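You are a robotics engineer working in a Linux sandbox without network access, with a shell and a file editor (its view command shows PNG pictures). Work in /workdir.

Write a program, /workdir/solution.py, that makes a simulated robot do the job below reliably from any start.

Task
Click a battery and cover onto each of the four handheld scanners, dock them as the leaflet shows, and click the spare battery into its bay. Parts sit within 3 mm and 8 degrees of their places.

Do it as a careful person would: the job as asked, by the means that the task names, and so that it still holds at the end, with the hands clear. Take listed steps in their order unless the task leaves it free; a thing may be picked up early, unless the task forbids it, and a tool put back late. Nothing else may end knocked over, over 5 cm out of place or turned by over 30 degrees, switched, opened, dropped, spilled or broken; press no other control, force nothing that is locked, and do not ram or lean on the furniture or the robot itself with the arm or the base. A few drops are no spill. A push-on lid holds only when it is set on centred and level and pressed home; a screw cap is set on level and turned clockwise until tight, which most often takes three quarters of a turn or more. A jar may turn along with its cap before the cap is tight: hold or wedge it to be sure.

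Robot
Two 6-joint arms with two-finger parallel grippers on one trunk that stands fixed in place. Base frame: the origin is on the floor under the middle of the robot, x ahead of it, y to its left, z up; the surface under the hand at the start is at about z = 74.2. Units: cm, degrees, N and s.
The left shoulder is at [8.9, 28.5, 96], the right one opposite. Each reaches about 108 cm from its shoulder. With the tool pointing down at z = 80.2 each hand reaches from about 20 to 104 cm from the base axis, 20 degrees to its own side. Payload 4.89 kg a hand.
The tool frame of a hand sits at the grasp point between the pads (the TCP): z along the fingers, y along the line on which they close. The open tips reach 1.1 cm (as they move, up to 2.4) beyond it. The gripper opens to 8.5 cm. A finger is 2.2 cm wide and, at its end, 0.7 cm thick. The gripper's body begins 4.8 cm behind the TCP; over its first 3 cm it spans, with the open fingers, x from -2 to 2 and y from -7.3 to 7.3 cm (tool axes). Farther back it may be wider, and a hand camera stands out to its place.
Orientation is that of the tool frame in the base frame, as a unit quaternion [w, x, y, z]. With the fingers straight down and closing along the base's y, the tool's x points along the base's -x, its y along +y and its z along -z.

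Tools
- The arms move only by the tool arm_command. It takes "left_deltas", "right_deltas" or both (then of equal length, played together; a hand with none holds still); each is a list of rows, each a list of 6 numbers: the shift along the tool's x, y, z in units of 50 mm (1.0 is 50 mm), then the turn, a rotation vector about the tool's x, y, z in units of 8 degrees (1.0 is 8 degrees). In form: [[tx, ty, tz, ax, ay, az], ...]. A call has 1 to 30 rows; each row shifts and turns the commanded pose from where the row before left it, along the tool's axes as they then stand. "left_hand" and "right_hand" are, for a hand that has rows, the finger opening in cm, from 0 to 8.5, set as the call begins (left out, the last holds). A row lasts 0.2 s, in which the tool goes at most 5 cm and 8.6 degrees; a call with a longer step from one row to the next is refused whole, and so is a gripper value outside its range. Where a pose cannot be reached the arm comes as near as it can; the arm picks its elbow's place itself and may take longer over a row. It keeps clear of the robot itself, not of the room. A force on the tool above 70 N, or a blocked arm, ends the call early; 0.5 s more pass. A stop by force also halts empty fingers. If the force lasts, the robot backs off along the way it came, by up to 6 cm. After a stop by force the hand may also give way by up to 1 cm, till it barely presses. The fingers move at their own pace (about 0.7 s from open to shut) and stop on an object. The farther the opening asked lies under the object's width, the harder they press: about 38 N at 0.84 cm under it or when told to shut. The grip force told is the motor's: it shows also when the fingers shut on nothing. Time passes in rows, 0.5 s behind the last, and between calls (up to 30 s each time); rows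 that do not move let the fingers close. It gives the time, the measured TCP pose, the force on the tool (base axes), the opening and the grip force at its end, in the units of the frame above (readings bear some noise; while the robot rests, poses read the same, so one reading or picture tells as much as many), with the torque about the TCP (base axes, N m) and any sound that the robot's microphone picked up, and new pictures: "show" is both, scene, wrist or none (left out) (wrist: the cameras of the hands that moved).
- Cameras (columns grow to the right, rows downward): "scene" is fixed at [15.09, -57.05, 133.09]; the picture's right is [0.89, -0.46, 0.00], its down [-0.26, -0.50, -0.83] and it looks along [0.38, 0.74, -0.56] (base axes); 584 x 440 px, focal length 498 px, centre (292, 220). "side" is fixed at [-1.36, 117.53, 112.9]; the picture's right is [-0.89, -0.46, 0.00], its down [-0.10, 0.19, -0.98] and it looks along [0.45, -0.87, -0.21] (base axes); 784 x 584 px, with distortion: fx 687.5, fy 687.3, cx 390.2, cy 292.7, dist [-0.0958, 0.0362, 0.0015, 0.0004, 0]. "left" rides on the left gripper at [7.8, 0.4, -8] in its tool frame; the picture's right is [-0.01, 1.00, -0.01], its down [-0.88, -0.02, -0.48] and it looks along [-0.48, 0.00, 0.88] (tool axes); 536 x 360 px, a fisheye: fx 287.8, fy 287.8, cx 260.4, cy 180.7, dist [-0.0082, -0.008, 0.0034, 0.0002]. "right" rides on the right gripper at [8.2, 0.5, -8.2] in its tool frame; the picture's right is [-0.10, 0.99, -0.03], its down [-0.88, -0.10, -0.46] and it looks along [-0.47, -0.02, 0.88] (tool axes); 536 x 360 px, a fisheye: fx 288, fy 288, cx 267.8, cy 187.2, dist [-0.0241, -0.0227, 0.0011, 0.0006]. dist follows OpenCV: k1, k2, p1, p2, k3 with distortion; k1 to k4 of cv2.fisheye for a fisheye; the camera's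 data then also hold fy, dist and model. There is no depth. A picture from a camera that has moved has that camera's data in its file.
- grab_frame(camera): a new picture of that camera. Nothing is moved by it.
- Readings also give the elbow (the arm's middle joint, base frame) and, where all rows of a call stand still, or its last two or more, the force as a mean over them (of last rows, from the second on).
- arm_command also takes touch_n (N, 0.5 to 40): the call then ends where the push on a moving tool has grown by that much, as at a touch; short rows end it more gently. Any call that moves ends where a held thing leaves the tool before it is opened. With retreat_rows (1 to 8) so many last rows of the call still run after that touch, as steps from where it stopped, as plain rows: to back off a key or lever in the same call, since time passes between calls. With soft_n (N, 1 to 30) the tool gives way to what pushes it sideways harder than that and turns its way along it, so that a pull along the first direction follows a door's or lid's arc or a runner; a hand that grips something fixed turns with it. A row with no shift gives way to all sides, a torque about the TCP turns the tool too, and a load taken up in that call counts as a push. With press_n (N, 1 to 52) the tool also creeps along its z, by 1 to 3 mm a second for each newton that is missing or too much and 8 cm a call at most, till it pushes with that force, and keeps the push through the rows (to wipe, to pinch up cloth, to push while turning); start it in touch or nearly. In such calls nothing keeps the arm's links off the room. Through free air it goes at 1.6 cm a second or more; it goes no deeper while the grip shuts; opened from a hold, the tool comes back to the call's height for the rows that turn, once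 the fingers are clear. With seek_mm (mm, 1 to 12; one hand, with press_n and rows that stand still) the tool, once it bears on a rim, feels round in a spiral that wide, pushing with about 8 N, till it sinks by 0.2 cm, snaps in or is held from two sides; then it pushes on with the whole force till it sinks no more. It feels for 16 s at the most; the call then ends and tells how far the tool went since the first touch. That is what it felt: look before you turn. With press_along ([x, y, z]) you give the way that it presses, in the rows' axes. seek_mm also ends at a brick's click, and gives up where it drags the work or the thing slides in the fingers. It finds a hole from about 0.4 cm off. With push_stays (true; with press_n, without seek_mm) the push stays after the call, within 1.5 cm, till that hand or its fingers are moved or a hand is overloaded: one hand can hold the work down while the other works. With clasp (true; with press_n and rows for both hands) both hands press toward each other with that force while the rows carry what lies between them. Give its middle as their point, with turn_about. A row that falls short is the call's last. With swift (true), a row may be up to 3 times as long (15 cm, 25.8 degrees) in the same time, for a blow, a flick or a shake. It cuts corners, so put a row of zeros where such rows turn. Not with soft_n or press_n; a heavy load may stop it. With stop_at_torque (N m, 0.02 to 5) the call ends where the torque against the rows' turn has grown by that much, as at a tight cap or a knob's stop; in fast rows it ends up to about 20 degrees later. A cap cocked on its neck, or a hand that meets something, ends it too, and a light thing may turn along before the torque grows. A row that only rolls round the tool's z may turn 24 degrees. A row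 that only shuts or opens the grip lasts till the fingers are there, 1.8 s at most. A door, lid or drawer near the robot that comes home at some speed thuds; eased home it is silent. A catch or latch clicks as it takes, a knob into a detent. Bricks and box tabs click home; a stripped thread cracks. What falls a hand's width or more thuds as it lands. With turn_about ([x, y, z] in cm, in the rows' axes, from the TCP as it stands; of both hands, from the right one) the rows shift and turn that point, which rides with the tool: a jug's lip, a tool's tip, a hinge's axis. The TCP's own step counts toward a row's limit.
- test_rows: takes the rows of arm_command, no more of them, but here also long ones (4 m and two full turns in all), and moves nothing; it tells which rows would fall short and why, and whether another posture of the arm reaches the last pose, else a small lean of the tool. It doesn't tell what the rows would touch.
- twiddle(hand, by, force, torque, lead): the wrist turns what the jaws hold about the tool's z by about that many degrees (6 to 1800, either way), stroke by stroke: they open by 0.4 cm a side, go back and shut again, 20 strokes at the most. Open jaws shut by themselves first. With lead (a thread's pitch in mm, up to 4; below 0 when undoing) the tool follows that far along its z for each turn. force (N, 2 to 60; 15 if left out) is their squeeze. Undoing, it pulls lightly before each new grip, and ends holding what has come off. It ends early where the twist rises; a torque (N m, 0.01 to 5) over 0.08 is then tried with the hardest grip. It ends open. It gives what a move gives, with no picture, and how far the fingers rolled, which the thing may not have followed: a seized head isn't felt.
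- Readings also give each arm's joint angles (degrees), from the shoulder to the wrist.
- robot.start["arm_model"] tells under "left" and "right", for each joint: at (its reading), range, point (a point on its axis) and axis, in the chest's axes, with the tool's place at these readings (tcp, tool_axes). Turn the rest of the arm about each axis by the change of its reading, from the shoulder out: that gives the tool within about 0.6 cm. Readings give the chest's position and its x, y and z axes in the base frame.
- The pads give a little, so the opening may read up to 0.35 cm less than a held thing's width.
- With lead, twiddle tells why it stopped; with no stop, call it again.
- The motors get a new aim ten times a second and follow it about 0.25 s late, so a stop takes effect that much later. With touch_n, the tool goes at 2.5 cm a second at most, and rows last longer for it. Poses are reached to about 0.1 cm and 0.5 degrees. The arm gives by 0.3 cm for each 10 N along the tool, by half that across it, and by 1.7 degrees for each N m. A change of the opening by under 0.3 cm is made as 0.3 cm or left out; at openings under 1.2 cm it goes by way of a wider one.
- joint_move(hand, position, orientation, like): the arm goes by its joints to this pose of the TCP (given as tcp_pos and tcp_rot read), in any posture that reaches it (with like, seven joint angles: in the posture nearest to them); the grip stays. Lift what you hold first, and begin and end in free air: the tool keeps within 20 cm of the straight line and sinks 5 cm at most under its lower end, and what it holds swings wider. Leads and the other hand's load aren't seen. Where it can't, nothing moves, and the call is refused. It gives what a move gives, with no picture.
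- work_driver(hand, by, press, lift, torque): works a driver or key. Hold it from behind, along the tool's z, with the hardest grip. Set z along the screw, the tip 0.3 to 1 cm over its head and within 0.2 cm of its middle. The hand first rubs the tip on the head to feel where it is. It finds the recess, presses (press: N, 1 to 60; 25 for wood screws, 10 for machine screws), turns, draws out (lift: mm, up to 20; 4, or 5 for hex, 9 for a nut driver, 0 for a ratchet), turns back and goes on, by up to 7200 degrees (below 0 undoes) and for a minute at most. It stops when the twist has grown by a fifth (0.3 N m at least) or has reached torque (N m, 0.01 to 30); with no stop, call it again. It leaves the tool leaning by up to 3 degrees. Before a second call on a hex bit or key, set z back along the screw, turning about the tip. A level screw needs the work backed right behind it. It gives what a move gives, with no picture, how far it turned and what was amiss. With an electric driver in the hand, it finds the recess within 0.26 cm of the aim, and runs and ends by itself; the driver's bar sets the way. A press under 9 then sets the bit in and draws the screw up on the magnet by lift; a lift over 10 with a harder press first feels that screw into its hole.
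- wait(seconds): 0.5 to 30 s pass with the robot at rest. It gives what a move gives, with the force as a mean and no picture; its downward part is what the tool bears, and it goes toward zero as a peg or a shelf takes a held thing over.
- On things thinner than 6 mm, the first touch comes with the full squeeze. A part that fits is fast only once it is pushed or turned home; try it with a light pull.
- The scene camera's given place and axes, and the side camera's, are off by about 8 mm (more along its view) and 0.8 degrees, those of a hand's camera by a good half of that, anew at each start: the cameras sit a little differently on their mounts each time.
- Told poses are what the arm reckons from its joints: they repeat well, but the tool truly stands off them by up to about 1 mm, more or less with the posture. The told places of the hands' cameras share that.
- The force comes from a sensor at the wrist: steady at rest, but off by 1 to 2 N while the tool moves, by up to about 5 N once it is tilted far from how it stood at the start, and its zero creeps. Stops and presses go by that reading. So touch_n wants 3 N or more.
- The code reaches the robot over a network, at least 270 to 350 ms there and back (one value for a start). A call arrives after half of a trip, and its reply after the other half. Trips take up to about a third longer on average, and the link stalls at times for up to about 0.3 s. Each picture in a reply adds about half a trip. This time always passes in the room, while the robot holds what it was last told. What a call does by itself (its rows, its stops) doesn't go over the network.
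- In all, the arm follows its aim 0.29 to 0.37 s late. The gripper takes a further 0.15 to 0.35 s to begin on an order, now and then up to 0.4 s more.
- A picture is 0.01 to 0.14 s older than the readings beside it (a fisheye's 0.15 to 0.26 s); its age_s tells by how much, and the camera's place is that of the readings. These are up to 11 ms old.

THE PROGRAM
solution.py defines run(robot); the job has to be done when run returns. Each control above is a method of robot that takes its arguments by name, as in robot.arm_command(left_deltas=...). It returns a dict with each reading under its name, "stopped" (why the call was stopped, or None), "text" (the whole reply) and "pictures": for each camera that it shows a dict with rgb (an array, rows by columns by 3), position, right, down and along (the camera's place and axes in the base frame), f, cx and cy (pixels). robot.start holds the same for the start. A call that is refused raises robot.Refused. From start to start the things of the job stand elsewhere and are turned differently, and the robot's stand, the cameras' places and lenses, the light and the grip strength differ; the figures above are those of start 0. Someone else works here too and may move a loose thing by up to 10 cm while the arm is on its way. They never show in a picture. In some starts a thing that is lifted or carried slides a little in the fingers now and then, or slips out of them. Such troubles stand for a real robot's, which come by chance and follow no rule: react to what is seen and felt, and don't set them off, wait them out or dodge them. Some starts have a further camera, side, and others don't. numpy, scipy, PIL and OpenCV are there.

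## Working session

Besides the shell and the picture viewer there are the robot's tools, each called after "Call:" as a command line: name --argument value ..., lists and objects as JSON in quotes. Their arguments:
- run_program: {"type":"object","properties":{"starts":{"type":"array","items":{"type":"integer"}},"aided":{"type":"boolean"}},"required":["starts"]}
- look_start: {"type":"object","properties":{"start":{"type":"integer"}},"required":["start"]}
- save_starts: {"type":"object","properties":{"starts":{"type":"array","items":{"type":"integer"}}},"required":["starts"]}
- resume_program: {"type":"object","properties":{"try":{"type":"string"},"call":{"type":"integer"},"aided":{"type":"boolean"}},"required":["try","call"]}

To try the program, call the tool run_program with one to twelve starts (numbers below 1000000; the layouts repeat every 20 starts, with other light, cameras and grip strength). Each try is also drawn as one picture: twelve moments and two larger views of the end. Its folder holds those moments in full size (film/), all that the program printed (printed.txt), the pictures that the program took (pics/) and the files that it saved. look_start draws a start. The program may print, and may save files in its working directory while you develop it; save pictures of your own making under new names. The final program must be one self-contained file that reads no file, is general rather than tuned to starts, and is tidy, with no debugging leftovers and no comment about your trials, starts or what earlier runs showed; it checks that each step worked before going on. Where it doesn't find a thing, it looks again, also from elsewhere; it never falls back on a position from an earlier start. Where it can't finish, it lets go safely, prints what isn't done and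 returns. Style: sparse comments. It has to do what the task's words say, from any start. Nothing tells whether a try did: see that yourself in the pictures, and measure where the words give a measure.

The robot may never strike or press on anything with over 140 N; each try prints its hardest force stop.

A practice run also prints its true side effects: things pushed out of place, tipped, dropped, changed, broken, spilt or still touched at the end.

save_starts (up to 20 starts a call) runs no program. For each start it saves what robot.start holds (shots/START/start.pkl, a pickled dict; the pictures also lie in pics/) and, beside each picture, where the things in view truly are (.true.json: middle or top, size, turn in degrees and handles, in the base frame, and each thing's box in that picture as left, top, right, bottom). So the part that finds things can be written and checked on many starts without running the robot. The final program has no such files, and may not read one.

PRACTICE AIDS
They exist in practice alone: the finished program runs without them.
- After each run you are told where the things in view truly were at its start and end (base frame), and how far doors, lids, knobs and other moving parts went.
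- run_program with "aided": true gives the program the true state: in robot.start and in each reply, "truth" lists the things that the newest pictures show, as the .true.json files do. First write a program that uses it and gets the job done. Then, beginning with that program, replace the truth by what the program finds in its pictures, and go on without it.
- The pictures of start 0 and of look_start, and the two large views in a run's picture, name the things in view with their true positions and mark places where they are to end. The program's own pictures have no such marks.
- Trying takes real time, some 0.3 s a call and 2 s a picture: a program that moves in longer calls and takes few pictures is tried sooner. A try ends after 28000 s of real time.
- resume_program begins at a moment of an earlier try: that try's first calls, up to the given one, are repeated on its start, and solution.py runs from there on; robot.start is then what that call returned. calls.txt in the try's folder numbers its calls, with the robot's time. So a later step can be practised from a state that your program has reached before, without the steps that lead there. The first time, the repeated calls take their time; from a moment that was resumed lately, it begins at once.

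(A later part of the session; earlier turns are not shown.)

```bash
cd /workdir/dev; cat src/2_vision.py
```

```text
# ---------------------------------------------------------------- seeing

FLAT = (0, 1, 5)


def camera_pose(picture):
    u, _, v = np.linalg.svd(np.column_stack([picture[k] for k in ("right", "down", "along")]))
    pose = frame(*picture["position"])
    pose[:3, :3] = u @ v
    return pose


class View:
    """One picture of a hand's fisheye camera."""

    def __init__(self, picture, hand, tool, opening):
        self.hand, self.tool, self.opening = hand, tool, opening
        self.image = cv2.GaussianBlur(np.asarray(picture["rgb"], np.float32), (0, 0), 0.7)
        self.told = camera_pose(picture)
        self.focal = np.array([picture["f"], picture.get("fy", picture["f"])])
        self.centre = np.array([picture["cx"], picture["cy"]])
        self.lens = [*picture["dist"][3::-1], 1.0]

    @property
    def pose(self):
        return self.told @ twist(self.hand.mount_error)

    def pixels(self, q):
        r = np.hypot(q[..., 0], q[..., 1]) + 1e-9
        angle = np.arctan2(r, q[..., 2])
        return q[..., :2] * (angle * np.polyval(self.lens, angle ** 2) / r)[..., None] * self.focal + self.centre

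    def project(self, points):
        return self.pixels(apply(inv(self.pose), points))

    def frames(self, points, border=4):
        q = apply(inv(self.pose), points)
        uv = self.pixels(q)
        limit = np.array(self.image.shape[1::-1]) - border
        return ((uv > border) & (uv < limit)).all(-1) & (unit(q)[..., 2] > 0.62)

    def sample(self, uv):
        uv = uv.astype(np.float32)
        return cv2.remap(self.image, uv[..., 0], uv[..., 1], cv2.INTER_LINEAR, borderMode=cv2.BORDER_REPLICATE)

    def solids(self, placed=()):
        return Solids([(self.tool, gripper_blocks(self.opening)), *placed])

    def colours(self, grid, placed=()):
        """The colours at a grid of points, and where they can be seen."""
        seen = self.frames(grid)
        coarse = grid[::3, ::3]
        hidden = self.solids(placed).hide(self.pose[:3, 3], coarse.reshape(-1, 3)).reshape(coarse.shape[:2])
        hidden = cv2.dilate(hidden.astype(np.uint8), np.ones((2, 2))).repeat(3, 0).repeat(3, 1)
        return self.sample(self.project(grid)), seen & (hidden[:grid.shape[0], :grid.shape[1]] == 0)


class Edges:
    """The edges of a shape that a view ought to show, and the picture's response across them."""

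    def __init__(self, view, shape, pose, solids, reach):
        marks = np.array(shape.marks)
        points, along, face, out, tint = (marks[:, k:k + 3] for k in range(0, 15, 3))
        weight, detail, radius, line = marks[:, 15:].T
        self.view, self.pose = view, pose
        camera = inv(view.pose) @ pose
        eye = inv(camera)[:3, 3]
        sight = unit(eye - points)
        across = unit(np.cross(along, sight))
        outline = radius >= 0
        across *= np.sign((across * (out + face * outline[:, None])).sum(1))[:, None]
        points = points + across * np.maximum(radius, 0)[:, None]
        facing, beside = (sight * face).sum(1), (sight * out).sum(1)
        scale = view.focal[0] / norm(eye - points, axis=1)
        keep = np.where(outline, facing * beside < 0, facing > 0.25)
        keep &= detail * scale * np.where(outline, 1, abs((across * out).sum(1))) > 2.6
        total = weight[keep].sum()
        world = apply(pose, points)
        keep &= view.frames(world) & ~solids.hide(view.pose[:3, 3], world)
        self.shown = weight[keep].sum() / max(total, 1e-6)
        self.points, self.weight, self.line = points[keep], weight[keep], line[keep] > 0
        if keep.sum() < 8:
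            self.shown = 0.0
            return
        self.scale = np.median(scale[keep])

        def shift(step):
            return (view.pixels(apply(camera, self.points + 1e-3 * step)) - self.uv) / 1e-3

        self.uv = view.pixels(apply(camera, self.points))
        tangent = unit(shift(along[keep]))
        self.normal = tangent[:, ::-1] * (1, -1)
        self.normal *= np.sign((self.normal * shift(across[keep])).sum(1))[:, None]
        motions = [*AXES, *(np.cross(axis, self.points) for axis in AXES)]
        self.slopes = np.column_stack([(shift(m) * self.normal).sum(1) for m in motions])
        self.reach = int(reach * self.scale) + 5
        steps = np.arange(-self.reach - 2, self.reach + 3)[None, :, None] * self.normal[:, None] + self.uv[:, None]
        colour = sum(view.sample(steps + k * tangent[:, None]) for k in (-1.5, 0, 1.5)) / 3
        level = (colour * tint[keep][:, None]).sum(2)
        fall = (level[:, 1:-3] - level[:, 3:-1]) / 2
        ridge = (2 * level[:, 2:-2] - level[:, :-4] - level[:, 4:]) / 4
        self.response = np.where(self.line[:, None], ridge, fall)

    def best_step(self, free, spans):
        """Exhaustive search for the small motion that lays the edges on the picture's."""
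        slopes = self.slopes[:, free]
        counts = np.clip(spans * np.percentile(abs(slopes), 85, axis=0) / 1.5, 1, 10).astype(int) + 1
        steps = np.array(list(itertools.product(*(np.linspace(-s, s, 2 * n + 1) for s, n in zip(spans, counts)))))
        merit = np.maximum(self.response, 0)
        merit = cv2.GaussianBlur(merit / (merit + 10), (5, 1), 0.8)
        index = np.clip(np.rint(steps @ slopes.T).astype(int) + self.reach, 0, 2 * self.reach)
        return steps[np.argmax(merit[np.arange(len(merit)), index] @ self.weight)]

    def offsets(self, within):
        """For each mark, the distance (px) to the picture's edge; NaN where there is none."""
        r = self.response
        peak = (r[:, 1:-1] >= r[:, :-2]) & (r[:, 1:-1] > r[:, 2:])
        place = np.arange(1 - self.reach, self.reach)
        merit = np.where(peak & (abs(place) <= within), r[:, 1:-1], 0)
        k = merit.argmax(1)
        a, b, c = (r[np.arange(len(r)), k + i] for i in range(3))
        strong = (merit.max(1) > 2.5) & (b > 0.4 * r[:, self.reach - 4:self.reach + 5].max(1))
        return np.where(strong, place[k] + 0.5 * (a - c) / np.minimum(a - 2 * b + c, -1e-6), np.nan)


def fit(views, shape, pose, free=FLAT, slack=(1.0, 8.0), placed=()):
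    """Refine a pose, searching its first three `free` motions within `slack` (cm, degrees).

    Returns the pose, the share of edges that agree with it, and the share that is in sight.
    """
    free = list(free)
    spans = np.array([slack[0] if k < 3 else np.radians(slack[1]) for k in free])
    solids = [view.solids(placed) for view in views]

    def moved(step):
        full = np.zeros(6)
        full[free[:len(step)]] = step
        return pose @ twist(full)

    def edges(reach):
        found = (Edges(view, shape, pose, s, reach) for view, s in zip(views, solids))
        return [e for e in found if e.shown > 0]

    for share in (1.0, 0.25):
        found = edges(share * (1.5 * slack[0] + np.radians(slack[1]) * shape.size.max() / 2))
        if found:
            pose = moved(max(found, key=lambda e: e.shown * e.scale).best_step(free[:3], share * spans[:3]))
    for within in (4, 3, 2, 2)[len(free) == 3:]:
        found = edges(0)
        if not found:
            return pose, 0.0, 0.0
        offset = np.concatenate([e.offsets(within) for e in found])
        slopes = np.vstack([e.slopes[:, free] for e in found])
        weight = np.concatenate([e.weight for e in found])
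        hit, offset, step = np.isfinite(offset), np.nan_to_num(offset), np.zeros(len(free))
        for _ in range(5):
            w = weight * hit / (1 + ((offset - slopes @ step) / 0.8) ** 2)
            step = np.linalg.solve(slopes.T * w @ slopes + np.diag(0.3 / spans ** 2), slopes.T @ (w * offset))
        pose = moved(step)
    tolerance = np.concatenate([np.full(len(e.weight), 0.8 + 0.03 * e.scale) for e in found])
    agree = hit & (abs(offset - slopes @ step) < tolerance)
    return pose, weight[agree].sum() / weight.sum(), max(e.shown for e in found)


def level_grid(centre, radius, scale, z):
    steps = np.arange(-int(radius * scale), int(radius * scale) + 1) / scale
    x, y = np.meshgrid(centre[0] + steps, centre[1] + steps)
    return np.dstack([x, y, np.full_like(x, z)])


def spot(view, shape, bench, centre, radius):
    """Rough poses at which the picture, seen from above, is like the shape lying on the bench."""
    scale, turn, surround, floor, guesses = {
        DOCK: (1.5, 4, 0.0, 0.35, 1), SCANNER: (2, 10, -0.2, 0.55, 1),
        BATTERY: (3.5, 12, 0.3, 0.5, 1), COVER: (2, 12, 0.0, 0.45, 9)}[shape.kind]
    grid = level_grid(centre, radius, scale, bench + 0.85 * shape.size[2])
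    colour, seen = view.colours(grid)
    if seen.sum() < 50:
        return []
    level = (colour @ shape.tint).astype(np.float32)
    level[~seen] = np.median(level[seen])
    grain = 5 * (np.indices(level.shape).sum(0) % 2 * 2 - 1).astype(np.float32)
    template = shape.template(scale, surround)
    middle, found = len(grid) // 2, []
    for yaw in range(0, 180 if shape.symmetric else 360, turn):
        warp = cv2.getRotationMatrix2D((middle, middle), yaw, 1)
        turned = cv2.warpAffine(level, warp, level.shape, borderMode=cv2.BORDER_REPLICATE)
        match = cv2.matchTemplate(turned + grain, template, cv2.TM_CCOEFF_NORMED)
        for v, u in np.argwhere((match > floor) & (match == cv2.dilate(match, np.ones((5, 5))))):
            x, y = (np.array([u, v]) + np.array(template.shape[::-1]) // 2 - middle) / scale
            found.append((match[v, u], frame(*centre[:2], bench, yaw) @ frame(x, y)))
    kept = []
    for likeness, pose in sorted(found, key=lambda f: -f[0]):
        rivals = [other for _, other in kept if apart(pose, other) < 0.7 * shape.size[:2].min()]
        if len(rivals) < guesses and all(askew(pose, other) > 17 or apart(pose, other) > 1.2 for other in rivals):
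            kept.append((likeness, pose))
    return kept


def calibrate(views, things):
    """Adjust the cameras' mounts, the bench's height and the things' places until all views agree."""
    hands = list({view.hand.name: view.hand for view in views}.values())
    count = 6 * len(hands) + 1 + 3 * len(things)
    for slack in ((1.8, 5), (0.6, 2), (0.3, 1), (0.3, 1)):
        rows, misses, weights = [], [], []
        for view, (k, thing) in itertools.product(views, enumerate(things)):
            placed = [(t.pose, t.shape.core if t is thing else t.shape.blocks) for t in things]
            pose, support, shown = fit([view], thing.shape, thing.pose, slack=slack, placed=placed)
            if support < 0.55 or shown < 0.35:
                continue
            edges = Edges(view, thing.shape, pose, view.solids(placed), 0)
            if edges.shown == 0:
                continue
            offset, camera, gap = edges.offsets(2), inv(pose) @ view.pose, inv(pose) @ thing.pose
            turn, first = camera[:3, :3], 6 * hands.index(view.hand)
            carried = np.block([[turn, np.cross(camera[:3, 3], turn.T).T], [np.zeros((3, 3)), turn]])
            row = np.zeros((len(offset), count))
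            row[:, first:first + 6] = -edges.slopes @ carried
            row[:, -1] = edges.slopes[:, 2]
            row[:, 6 * len(hands) + 3 * k + np.arange(3)] = edges.slopes[:, FLAT]
            rows.append(row)
            gap = np.r_[gap[:3, 3], np.radians(turn_between(np.eye(4), gap))]
            misses.append(np.nan_to_num(offset) - edges.slopes @ gap)
            weights.append(edges.weight * np.isfinite(offset))
        if not rows:
            raise Trouble("nothing to calibrate the cameras on")
        rows, misses, weights = np.vstack(rows), np.concatenate(misses), np.concatenate(weights)
        prior = np.r_[np.tile([4, 4, 4, 1e4, 1e4, 1e4], len(hands)), np.ones(count - 6 * len(hands))]
        w = weights
        for _ in range(8):
            step = np.linalg.solve(rows.T * w @ rows + np.diag(prior), rows.T @ (w * misses))
            w = weights / (1 + ((misses - rows @ step) / 0.7) ** 2)
        for k, hand in enumerate(hands):
            hand.mount_error = hand.mount_error + step[6 * k:6 * k + 6]
        for thing, (x, y, yaw) in zip(things, step[6 * len(hands):-1].reshape(-1, 3)):
            thing.pose = thing.pose @ frame(x, y, step[-1], np.degrees(yaw))
    return np.median(abs(misses - rows @ step)[weights > 0])
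```

```bash
cd /workdir/dev; cat src/3_scene.py
```

```text
# ---------------------------------------------------------------- the bench and what is on it

BENCH_GUESS = 74.2
LEAFLET_WIDTH = 42.0


class Thing:
    def __init__(self, shape, pose):
        self.shape, self.pose = shape, pose
        self.pocket = None
        self.held = self.lost = self.pressed = False


def against_bench(colour, bench_colour):
    """Brightness, blueness and redness of colours, relative to the bench's own."""
    red, green, blue = np.moveaxis(np.log(colour / bench_colour + 0.08), -1, 0)
    return colour @ BRIGHT / (bench_colour @ BRIGHT), blue - (red + green) / 2, red - green


class Ground:
    """A map of the bench top: where it is bare, and what else stands on it."""

    SCALE, RADIUS = 2, 64

    def __init__(self, views, scene):
        self.z = scene.bench
        self.grid = level_grid(scene.dock.pose[:2, 3], self.RADIUS, self.SCALE, self.z)
        placed = scene.placed()
        gap = Solids(placed).distance(self.grid.reshape(-1, 3) + 0.5 * UP).reshape(self.grid.shape[:2])
        near_dock = (abs(apply(inv(scene.dock.pose), self.grid))[..., :2] < (28, 12)).all(-1)
        bare, known, low = (np.zeros(gap.shape, bool) for _ in range(3))
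        for view in views:
            colour, seen = view.colours(self.grid, placed)
            if (seen & near_dock).sum() < 200:
                continue
            reference = np.median(colour[seen & near_dock], 0)
            bright, blue, red = against_bench(cv2.GaussianBlur(colour, (0, 0), 0.8), reference)
            bare |= seen & (np.hypot(blue, red) < 0.07) & (bright > 0.35)
            known |= seen
            steep = unit(view.pose[:3, 3] - self.grid)[..., 2] > 0.8
            low |= view.colours(self.grid)[1] & steep & (against_bench(colour, reference)[2] > 0.4)
        self.bare = self.opened(bare, 1.0)
        self.front = self.front_edge()
        depth = apply(inv(self.front), self.grid)[..., 1]
        self.leaflet = self.find_leaflet(np.where(self.bare, 1, -1) * known)
        local = apply(inv(self.leaflet), self.grid)
        leaflet = (abs(local[..., 0]) < LEAFLET_WIDTH / 2 + 1) & (local[..., 1] > -1)
        foreign = ~self.bare & (gap > np.where(known, 0.8, 3.0)) & (depth > 1) & ~leaflet
        tall = self.opened(foreign, 7.5)
        low = self.opened(foreign, 3.6) | low & (gap > 0.4) & (depth > 0) & ~leaflet
        self.clutter = [(self.distance_to(tall), 8.5), (self.distance_to(low), 1.3)]
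        self.room = self.distance_to(tall | low | leaflet | (depth < 0))
        self.fixtures = [
            (self.leaflet @ frame(roll=-30), [(np.array([0, 1, 15.0]), np.array([21.5, 1, 15.3]))]),
            (self.leaflet, [(np.array([0, 15, z / 2]), np.array([21.5, 15 - 0.6 * z, z / 2])) for z in (7, 14, 21)]),
            (self.front, [(np.array([0, np.percentile(depth[self.bare], 99.8) + 12, 0]), np.array([200, 10, 200]))])]

    def opened(self, mask, width):
        size = int(width * self.SCALE) // 2 * 2 + 1
        disc = cv2.getStructuringElement(cv2.MORPH_ELLIPSE, (size, size))
        return cv2.morphologyEx(mask.astype(np.uint8), cv2.MORPH_OPEN, disc) > 0

    def distance_to(self, mask):
        outside, inside = (cv2.distanceTransform(m.astype(np.uint8), cv2.DIST_L2, 5) for m in (~mask, mask))
        return np.clip(outside - inside, -100, 100) / self.SCALE - 0.5 / self.SCALE

    def at(self, layer, points):
        index = np.rint((np.asarray(points)[..., :2] - self.grid[0, 0, :2]) * self.SCALE).astype(int)
        index = np.clip(index, 0, len(self.grid) - 1)
        return layer[index[..., 1], index[..., 0]]

    def front_edge(self):
        """A frame on the bench's near edge, with y pointing across the bench."""
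        points = self.grid[self.opened(self.bare, 2.5)]
        best = []
        for yaw in np.arange(-130, -49.0):
            local = apply(frame(yaw=-yaw), points)
            edge = np.percentile(local[:, 1], 0.2)
            spread = np.unique(np.rint(local[abs(local[:, 1] - edge) < 0.8, 0]))
            best.append((len(spread), yaw, edge))
        _, yaw, edge = max(best)
        return frame(z=self.z, yaw=yaw) @ frame(y=edge - 0.5)

    def find_leaflet(self, evidence):
        """The leaflet's foot: a wide patch that is not bench, with bench before and beside it."""
        s, middle, best = self.SCALE, len(self.grid) // 2, []
        template = np.ones((11 * s + 1, int((LEAFLET_WIDTH + 6) * s) + 1), np.float32)
        template[3 * s:, 3 * s:-3 * s] = -0.6
        for yaw in heading(self.front) + np.arange(-30, 31, 1.5):
            warp = cv2.getRotationMatrix2D((middle, middle), yaw, 1)
            turned = cv2.warpAffine(evidence.astype(np.float32), warp, evidence.shape)
            _, merit, _, (u, v) = cv2.minMaxLoc(cv2.matchTemplate(turned, template, cv2.TM_CCORR))
            best.append((merit, yaw, (u + template.shape[1] // 2 - middle) / s, (v - 0.5 - middle) / s + 3))
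        _, yaw, x, y = max(best)
        return frame(*self.grid[middle, middle], yaw) @ frame(x, y)

    def distance(self, points):
        heights = points[:, 2] - self.z
        return np.min([np.maximum(self.at(layer, points), heights - top) for layer, top in self.clutter], 0)


class Scene:
    def __init__(self):
        self.things, self.ground = [], None

    @property
    def dock(self):
        return self.all(DOCK)[0]

    @property
    def bench(self):
        return self.dock.pose[2, 3] if self.all(DOCK) else BENCH_GUESS

    def all(self, kind):
        return [t for t in self.things if t.shape.kind is kind]

    def placed(self, *without):
        return [(t.pose, t.shape.blocks) for t in self.things if not t.lost and t not in without]

    def blockers(self, thing=None, shape=None, pose=None):
        """All that may stand between a camera and a thing of this shape and pose, its own attachments included."""
        own = [(pose, shape.core)] if shape else []
        return self.placed(thing) + own + (self.ground.fixtures[:2] if self.ground else [])

    def has_room(self, shape, pose, *without):
        inner = apply(pose, [(x, y, 0.5) for x in (-0.3, 0, 0.3) for y in (-0.3, 0, 0.3)] * shape.size)
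        if self.ground and self.ground.at(self.ground.room, pose[:3, 3]) < -1.5 - 2 * (shape is COVER):
            return False
        others = self.placed(*without)
        return not others or Solids(others).distance(inner).min() > 0

    def darkness(self, view, pose):
        """How fully this is a dark thing with bench round it (0 to 1), and no print, tape or shadow."""
        free = self.ground.grid[::4, ::4][self.ground.bare[::4, ::4]]
        free = free[view.frames(free)]
        free = free[~view.solids(self.blockers()).hide(view.pose[:3, 3], free)]
        if len(free) < 20:
            return 0.0
        reference = np.median(view.sample(view.project(free)[None])[0], 0)
        angles = np.linspace(0, 2 * np.pi, 48, endpoint=False)
        ring = np.column_stack([np.cos(angles), np.sin(angles), 0 * angles])
        ring /= abs(ring).max(1, keepdims=True)
        points = np.stack([ring * (2.1, 3.1, 0) + 1.7 * UP, ring * (3.9, 4.9, 0) + 0.8 * UP])
        bright, blue, red = against_bench(view.sample(view.project(apply(pose, points))), reference)
        benchlike = (np.hypot(blue[1], red[1]) < 0.11) & (bright[1] > 0.4)
        if benchlike.mean() < 0.25:
            return 0.0
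        around = np.median(bright[1][benchlike])
        return np.mean(bright[0] < min(0.7 * around, (around + np.median(bright[0])) / 2)) ** 3

    def search(self, views, shape, centre=None, radius=48, thing=None):
        """Poses, best first, at which the views show a shape where no other thing is known to be."""
        found = []
        for view in views:
            middle = view.pose[:2, 3] if centre is None else centre
            for likeness, rough in spot(view, shape, self.bench, middle, radius):
                if not self.has_room(shape, rough, thing):
                    continue
                for yaw in (0,) if shape.symmetric else (0, 180):
                    turned = rough @ frame(yaw=yaw)
                    placed = self.blockers(thing, shape, turned)
                    pose, support, shown = fit([view], shape, turned, placed=placed)
                    if support < 0.5 or shown < 0.55:
                        continue
                    if shape is COVER:
                        pose, support, _ = fit(views, shape, pose, slack=(0.3, 2), placed=placed)
                        support *= self.darkness(view, pose)
                    if support > 0.4:
                        found.append((support * (likeness * shown) ** 0.5, pose))
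        return sorted(found, key=lambda f: -f[0])

    def discover(self, views, shape):
        for merit, pose in self.search(views, shape):
            if len(self.all(shape)) < WANTED[shape] and self.has_room(shape, pose):
                self.things.append(Thing(shape, pose))

    def put(self, thing, pose):
        thing.pose, thing.lost = pose, False
        for scanner in self.things:
            if scanner.pocket is not None:
                scanner.pose = self.dock.pose @ DOCKED[scanner.pocket]

    def confirm(self, thing, views):
        """Refit a thing near its known place; False if the views do not show it there."""
        placed = self.blockers(thing, thing.shape, thing.pose)
        pose, support, shown = fit(views, thing.shape, thing.pose, slack=(0.7, 5), placed=placed)
        if support > 0.6 and shown > 0.1:
            self.put(thing, pose)
            return True
        return False

    def find(self, thing, views, radius=None):
        """Search for a thing round its last place, or everywhere."""
        where = (thing.pose[:2, 3], radius) if radius else ()
        for merit, pose in self.search(views, thing.shape, *where, thing=thing)[:1]:
            if merit > 0.45:
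                self.put(thing, pose)
                return True
        return False
```

```bash
cd /workdir/dev; cat src/4_arm.py
```

```text
# ---------------------------------------------------------------- the arms

STILL = [[0.0] * 6] * 3
FLOOR = 5.2  # a hand that stays this far over the bench clears all that lies on it


class Grip:
    """A way to hold a thing: the tool's pose in the thing's frame, and the fingers' play before they shut."""

    def __init__(self, tool, width, play, cost=0.0):
        self.tool, self.width, self.play, self.cost = tool, width, play, cost
        self.opening = min(width + play, 8.5)
        self.free = (1, 2, 3, 0, 5) if abs(tool[0, 1]) > 0.7 else (0, 2, 4, 1, 5)
        self.lean = np.degrees(np.arccos(min(abs(tool[2, 2]), 1.0)))
        self.by_end = abs(tool[1, 2]) > 0.8


def top_grips(shape, yaws, shifts):
    grips = []
    for yaw, shift, lean, play in itertools.product(yaws, shifts, (0, 12, -12, 28, -28), (1.8, 0.9)):
        width = shape.size[0 if yaw % 180 else 1]
        tips = frame(0, shift, 0.35 + 1.1 * abs(np.sin(np.radians(lean))), yaw) @ DOWN @ frame(pitch=lean)
        cost = (lean / 10) ** 2 + 0.3 * abs(shift) + 0.7 * (play < 1) + 1.5 * (yaw % 180 == 0)
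        grips.append(Grip(tips @ frame(z=-tip_depth(width)), width, play, cost))
    return sorted(grips, key=lambda grip: grip.cost)


GRIPS = {BATTERY: top_grips(BATTERY, (90, -90, 0, 180), (0,)), COVER: top_grips(COVER, (90, -90, 0, 180), (0,)),
         SCANNER: top_grips(SCANNER, (90, -90), (0, -2.2, 1.6))}
END_GRIPS = [Grip(frame(0, 5.8, 0.93, roll=90) @ frame(yaw=-90, pitch=-lean) @ frame(z=-0.4, yaw=yaw), 5.6, 1.0,
                  abs(lean - 12) / 12 + yaw / 60) for yaw in (0, 180) for lean in (12, 0, 26, -14)]


def outline(opening, shape=None, grip=None):
    """Balls (x, y, z, radius) in the tool frame that make up a gripper, its camera and what it holds."""
    tip, inner = tip_depth(opening), opening / 2
    balls = [(x, s * (inner + t * (0.7 + 0.5 * h)), tip - h, 0) for s, t, h, x in itertools.product(
        (-1, 1), (0, 1), (0, 0.7, 1.5, 2.3, 3.1, 4), (-1.1, -0.4, 0.4, 1.1))]
    span = max(4.4, inner + 1.2)
    balls += [(0, y, z, 2) for y in np.linspace(-span, span, 7) for z in (-6.4, -8.5)]
    balls += [(0, 0, z, 4.2) for z in (-11, -15, -18.5)] + [(8.3, 0, -8.5, 2.8), (5, 0, -11, 2)]
    balls += [(-4.7, y, z, 1) for y in (-1, 1) for z in (-9, -11.5, -14)]
    for centre, half in shape.blocks if shape else ():
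        points = centre + half * list(itertools.product((-1, 0, 1), np.linspace(-1, 1, 7), (-1, 1)))
        balls += [(*p, 0) for p in apply(inv(grip.tool), points)]
    return np.array(balls)


class Space:
    """What a hand has to keep clear of."""

    def __init__(self, scene, *without, extra=(), balls=None, floor=-1.0):
        self.ground, self.floor, self.balls = scene.ground, scene.bench + floor, balls
        placed = scene.placed(*without, *(t for t in scene.things if t.held)) + list(extra)
        self.solids = Solids(placed + self.ground.fixtures) if self.ground else None

    def clearance(self, balls):
        """The least clearance of each set of balls."""
        points, radii = balls[..., :3].reshape(-1, 3), balls[..., 3].ravel()
        gap = points[:, 2] - self.floor - 1.5 * (radii > 0)
        if self.ground:
            gap = np.minimum(gap, np.minimum(self.solids.distance(points), self.ground.distance(points)))
        if self.balls is not None:
            gap = np.minimum(gap, (cdist(points, self.balls[:, :3]) - self.balls[:, 3]).min(1))
        return (gap - radii).reshape(balls.shape[:-1]).min(-1)


class Hand:
    """One arm: where it reaches, how it moves, and what it holds."""

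    def __init__(self, robot, name):
        self.robot, self.name, self.side = robot, name, 1 if name == "left" else -1
        self.base = np.add(robot.start["chest position"], robot.start["arm_model"][name]["point"][0])
        self.park = frame(42, 55 * self.side, 108) @ DOWN
        self.mount_error = np.zeros(6)
        self.load = self.grip = None
        self.clicked = False
        self.read(robot.start)
        self.camera = inv(self.pose) @ camera_pose(robot.start["pictures"][name])

    def read(self, reply):
        w, x, y, z = reply[self.name + "_tcp_rot"]
        self.pose = frame(*reply[self.name + "_tcp_pos"])
        self.pose[:3, :3] = Rotation.from_quat([x, y, z, w]).as_matrix()
        self.opening = reply[self.name + "_opening"]
        self.force = np.array(reply.get(self.name + "_mean force", reply[self.name + "_wrist_force"]))
        self.clicked = self.clicked or "snap" in str(reply.get("heard"))
        if self.load:
            self.load.pose = self.pose @ inv(self.grip.tool)

    def hold(self, thing, grip):
        self.load, self.grip, thing.held = thing, grip, True
        thing.pose = self.pose @ inv(grip.tool)

    def forget_load(self):
        self.load.held = False
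        self.load = self.grip = None

    def wrist(self, position, axis):
        """The wrist's three joints behind a tool, the tool's x at zero roll, and the normal of the arm's plane."""
        last = position - 24.2 * axis
        dx, dy, _ = np.moveaxis(last - self.base, -1, 0)
        azimuth = np.arctan2(dy, dx) + self.side * np.arcsin(np.minimum(13.4 / np.hypot(dx, dy), 1))
        normal = np.stack([np.sin(azimuth), -np.cos(azimuth), 0 * azimuth], -1)
        link = unit(np.cross(normal, axis))
        return np.stack([last - 10 * link - 12.7 * self.side * normal, last - 10 * link, last], -2), -link, normal

    def roll(self, poses):
        rest = self.wrist(poses[..., :3, 3], poses[..., :3, 2])[1]
        return np.arctan2(-(rest * poses[..., :3, 1]).sum(-1), (rest * poses[..., :3, 0]).sum(-1))

    def leeway(self, poses):
        """How far (about cm) poses lie within the arm's reach; below zero they lie outside."""
        joints, _, normal = self.wrist(poses[..., :3, 3], poses[..., :3, 2])
        stretch = norm(joints[..., 0, :] - self.base, axis=-1)
        aligned = abs((normal * poses[..., :3, 2]).sum(-1))
        turn = np.degrees(abs(self.roll(poses)))
        return np.min([81.3 - stretch, stretch - 24, (174 - turn) / 6, (0.95 - aligned) * 30], 0)

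    def balls(self, poses, local):
        """The balls of an outline and of the wrist, at each of the poses."""
        points = np.einsum("pij,nj->pni", poses[:, :3, :3], local[:, :3]) + poses[:, None, :3, 3]
        points = np.concatenate([points, self.wrist(poses[:, :3, 3], poses[:, :3, 2])[0]], 1)
        return np.dstack([points, np.broadcast_to(np.r_[local[:, 3], 6.5, 6.5, 6.5], points.shape[:2])])

    def outline(self, opening=None):
        return outline(max(self.opening, opening or 0), self.load and self.load.shape, self.grip)

    def line(self, a, b, step):
        """Poses from a (left out) to b, at most `step` cm apart, that keep the last joint within its range."""
        first, last = self.roll(a), self.roll(b)
        turn = np.degrees(abs(last - first) + norm(a[:3, 2] - b[:3, 2]))
        count = int(max(apart(a, b) / step, turn / 7.5)) + 1
        while True:
            t = np.linspace(0, 1, count + 1)[:, None]
            poses = np.tile(np.eye(4), (count + 1, 1, 1))
            position, axis = a[:3, 3] * (1 - t) + b[:3, 3] * t, unit(a[:3, 2] * (1 - t) + b[:3, 2] * t)
            rest, roll = self.wrist(position, axis)[1], first * (1 - t) + last * t
            x = rest * np.cos(roll) + np.cross(axis, rest) * np.sin(roll)
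            poses[:, :3] = np.stack([x, np.cross(axis, x), axis, position], -1)
            cosines = ((poses[1:, :3, :3] * poses[:-1, :3, :3]).sum((1, 2)) - 1) / 2
            if cosines.min() > np.cos(np.radians(8.3)) or count > 200:
                return list(poses[1:])
            count += 1 + count // 8

    def raised(self, pose, z):
        pose = frame(z=max(z - pose[2, 3], 0)) @ pose
        inward = frame(*1.5 * unit((self.base - pose[:3, 3]) * (1, 1, 0)))
        for _ in range(12):
            if self.leeway(pose) < 0.8:
                pose = inward @ pose
        return pose

    def route(self, goal, space, opening=None):
        """The corners of the shortest of a few plain ways to a pose that keeps clear of everything."""
        start, local = self.pose, self.outline(opening)
        heights = space.floor + np.array([12, 20, 29])
        exits = [[]] + [[self.raised(start, z)] for z in heights] + [[start @ frame(z=-10)]]
        entries = [[]] + [[self.raised(goal, z)] for z in heights]
        entries += [[frame(10 * np.cos(a), 10 * np.sin(a), 1) @ goal] for a in np.arange(8) * np.pi / 4]
        home = [frame(48, 25 * self.side, heights[-1] + 2) @ DOWN]
        ways = [[start, *a, *via, *b, goal] for via in ([], home) for a in exits for b in entries]
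        ends = space.clearance(self.balls(np.array([start, goal]), local)) - 0.15
        best = (-1.0, None)
        for way in sorted(ways, key=lambda w: sum(apart(a, b) + 2 for a, b in zip(w, w[1:]))):
            poses = np.array([p for a, b in zip(way, way[1:]) for p in self.line(a, b, 2.0)])
            if self.leeway(poses).min() < min(self.leeway(start), 0.0):
                continue
            gone = norm(poses[:, None, :3, 3] - [start[:3, 3], goal[:3, 3]], axis=-1)
            wanted = np.minimum((ends + 0.1 * gone).min(1), 1.6)
            spare = (space.clearance(self.balls(poses, local)) - wanted).min()
            if spare >= 0:
                return way[1:]
            best = max(best, (spare, way[1:]), key=lambda b: b[0])
        if best[1] is None:
            raise Trouble(f"the {self.name} hand finds no clear way")
        return best[1]

    def send(self, rows, **how):
        """Play rows; tells whether a touch ended them. A blow or the loss of the load is a Trouble."""
        for k in range(0, len(rows), 30):
            reply = self.robot.arm_command(**{self.name + "_deltas": rows[k:k + 30]}, **how)
            self.read(reply)
            if self.load and self.opening < self.grip.width - 0.6:
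                thing = self.load
                self.forget_load()
                thing.lost = True
                raise Trouble(f"the {thing.shape.name} slipped out of the {self.name} hand")
            if reply["stopped"]:
                if "touch_n" in how and "as much as was asked" in reply["stopped"]:
                    return True
                raise Trouble(reply["stopped"])
        return False

    def move(self, *corners, opening=None, step=4.0, touch=None):
        """Go through poses in straight lines, halting briefly at each."""
        if self.leeway(corners[-1]) < min(self.leeway(self.pose), 0.0):
            raise Trouble(f"out of the {self.name} arm's reach")
        poses = [self.pose]
        for corner in corners:
            poses += self.line(poses[-1], corner, step) + [corner]
        rows = [[*map(float, np.r_[(inv(a) @ b)[:3, 3] / 5, turn_between(a, b) / 8])] for a, b in zip(poses, poses[1:])]
        how = {} if opening is None else {self.name + "_hand": float(opening)}
        return self.send(rows, **how, **({"touch_n": touch} if touch else {}))

    def fingers(self, opening):
        self.send(STILL, **{self.name + "_hand": float(opening)})

    def nudge(self, shift):
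        self.send([[*map(float, shift @ self.pose[:3, :3] / 15), 0.0, 0.0, 0.0]] * 3 + STILL)

    def push(self, lowest):
        """From a touch, press down ever harder until a click, giving way to side forces; then ease off."""
        rest, aim = self.force, self.pose[:3, 3].copy()
        for _ in range(9):
            felt = self.force - rest
            more = min(13, 61 - norm(felt))
            if self.clicked or more < 3 or self.pose[2, 3] < lowest:
                break
            shift = np.r_[0.024 * felt[:2], -0.036 * more]
            aim += shift
            self.nudge(shift)
        self.nudge(self.pose[:3, 3] - aim)

    def look(self):
        picture = self.robot.grab_frame(camera=self.name)["pictures"][self.name]
        self.pose = camera_pose(picture) @ inv(self.camera)
        if self.load:
            self.load.pose = self.pose @ inv(self.grip.tool)
        return View(picture, self, self.pose, self.opening)
```

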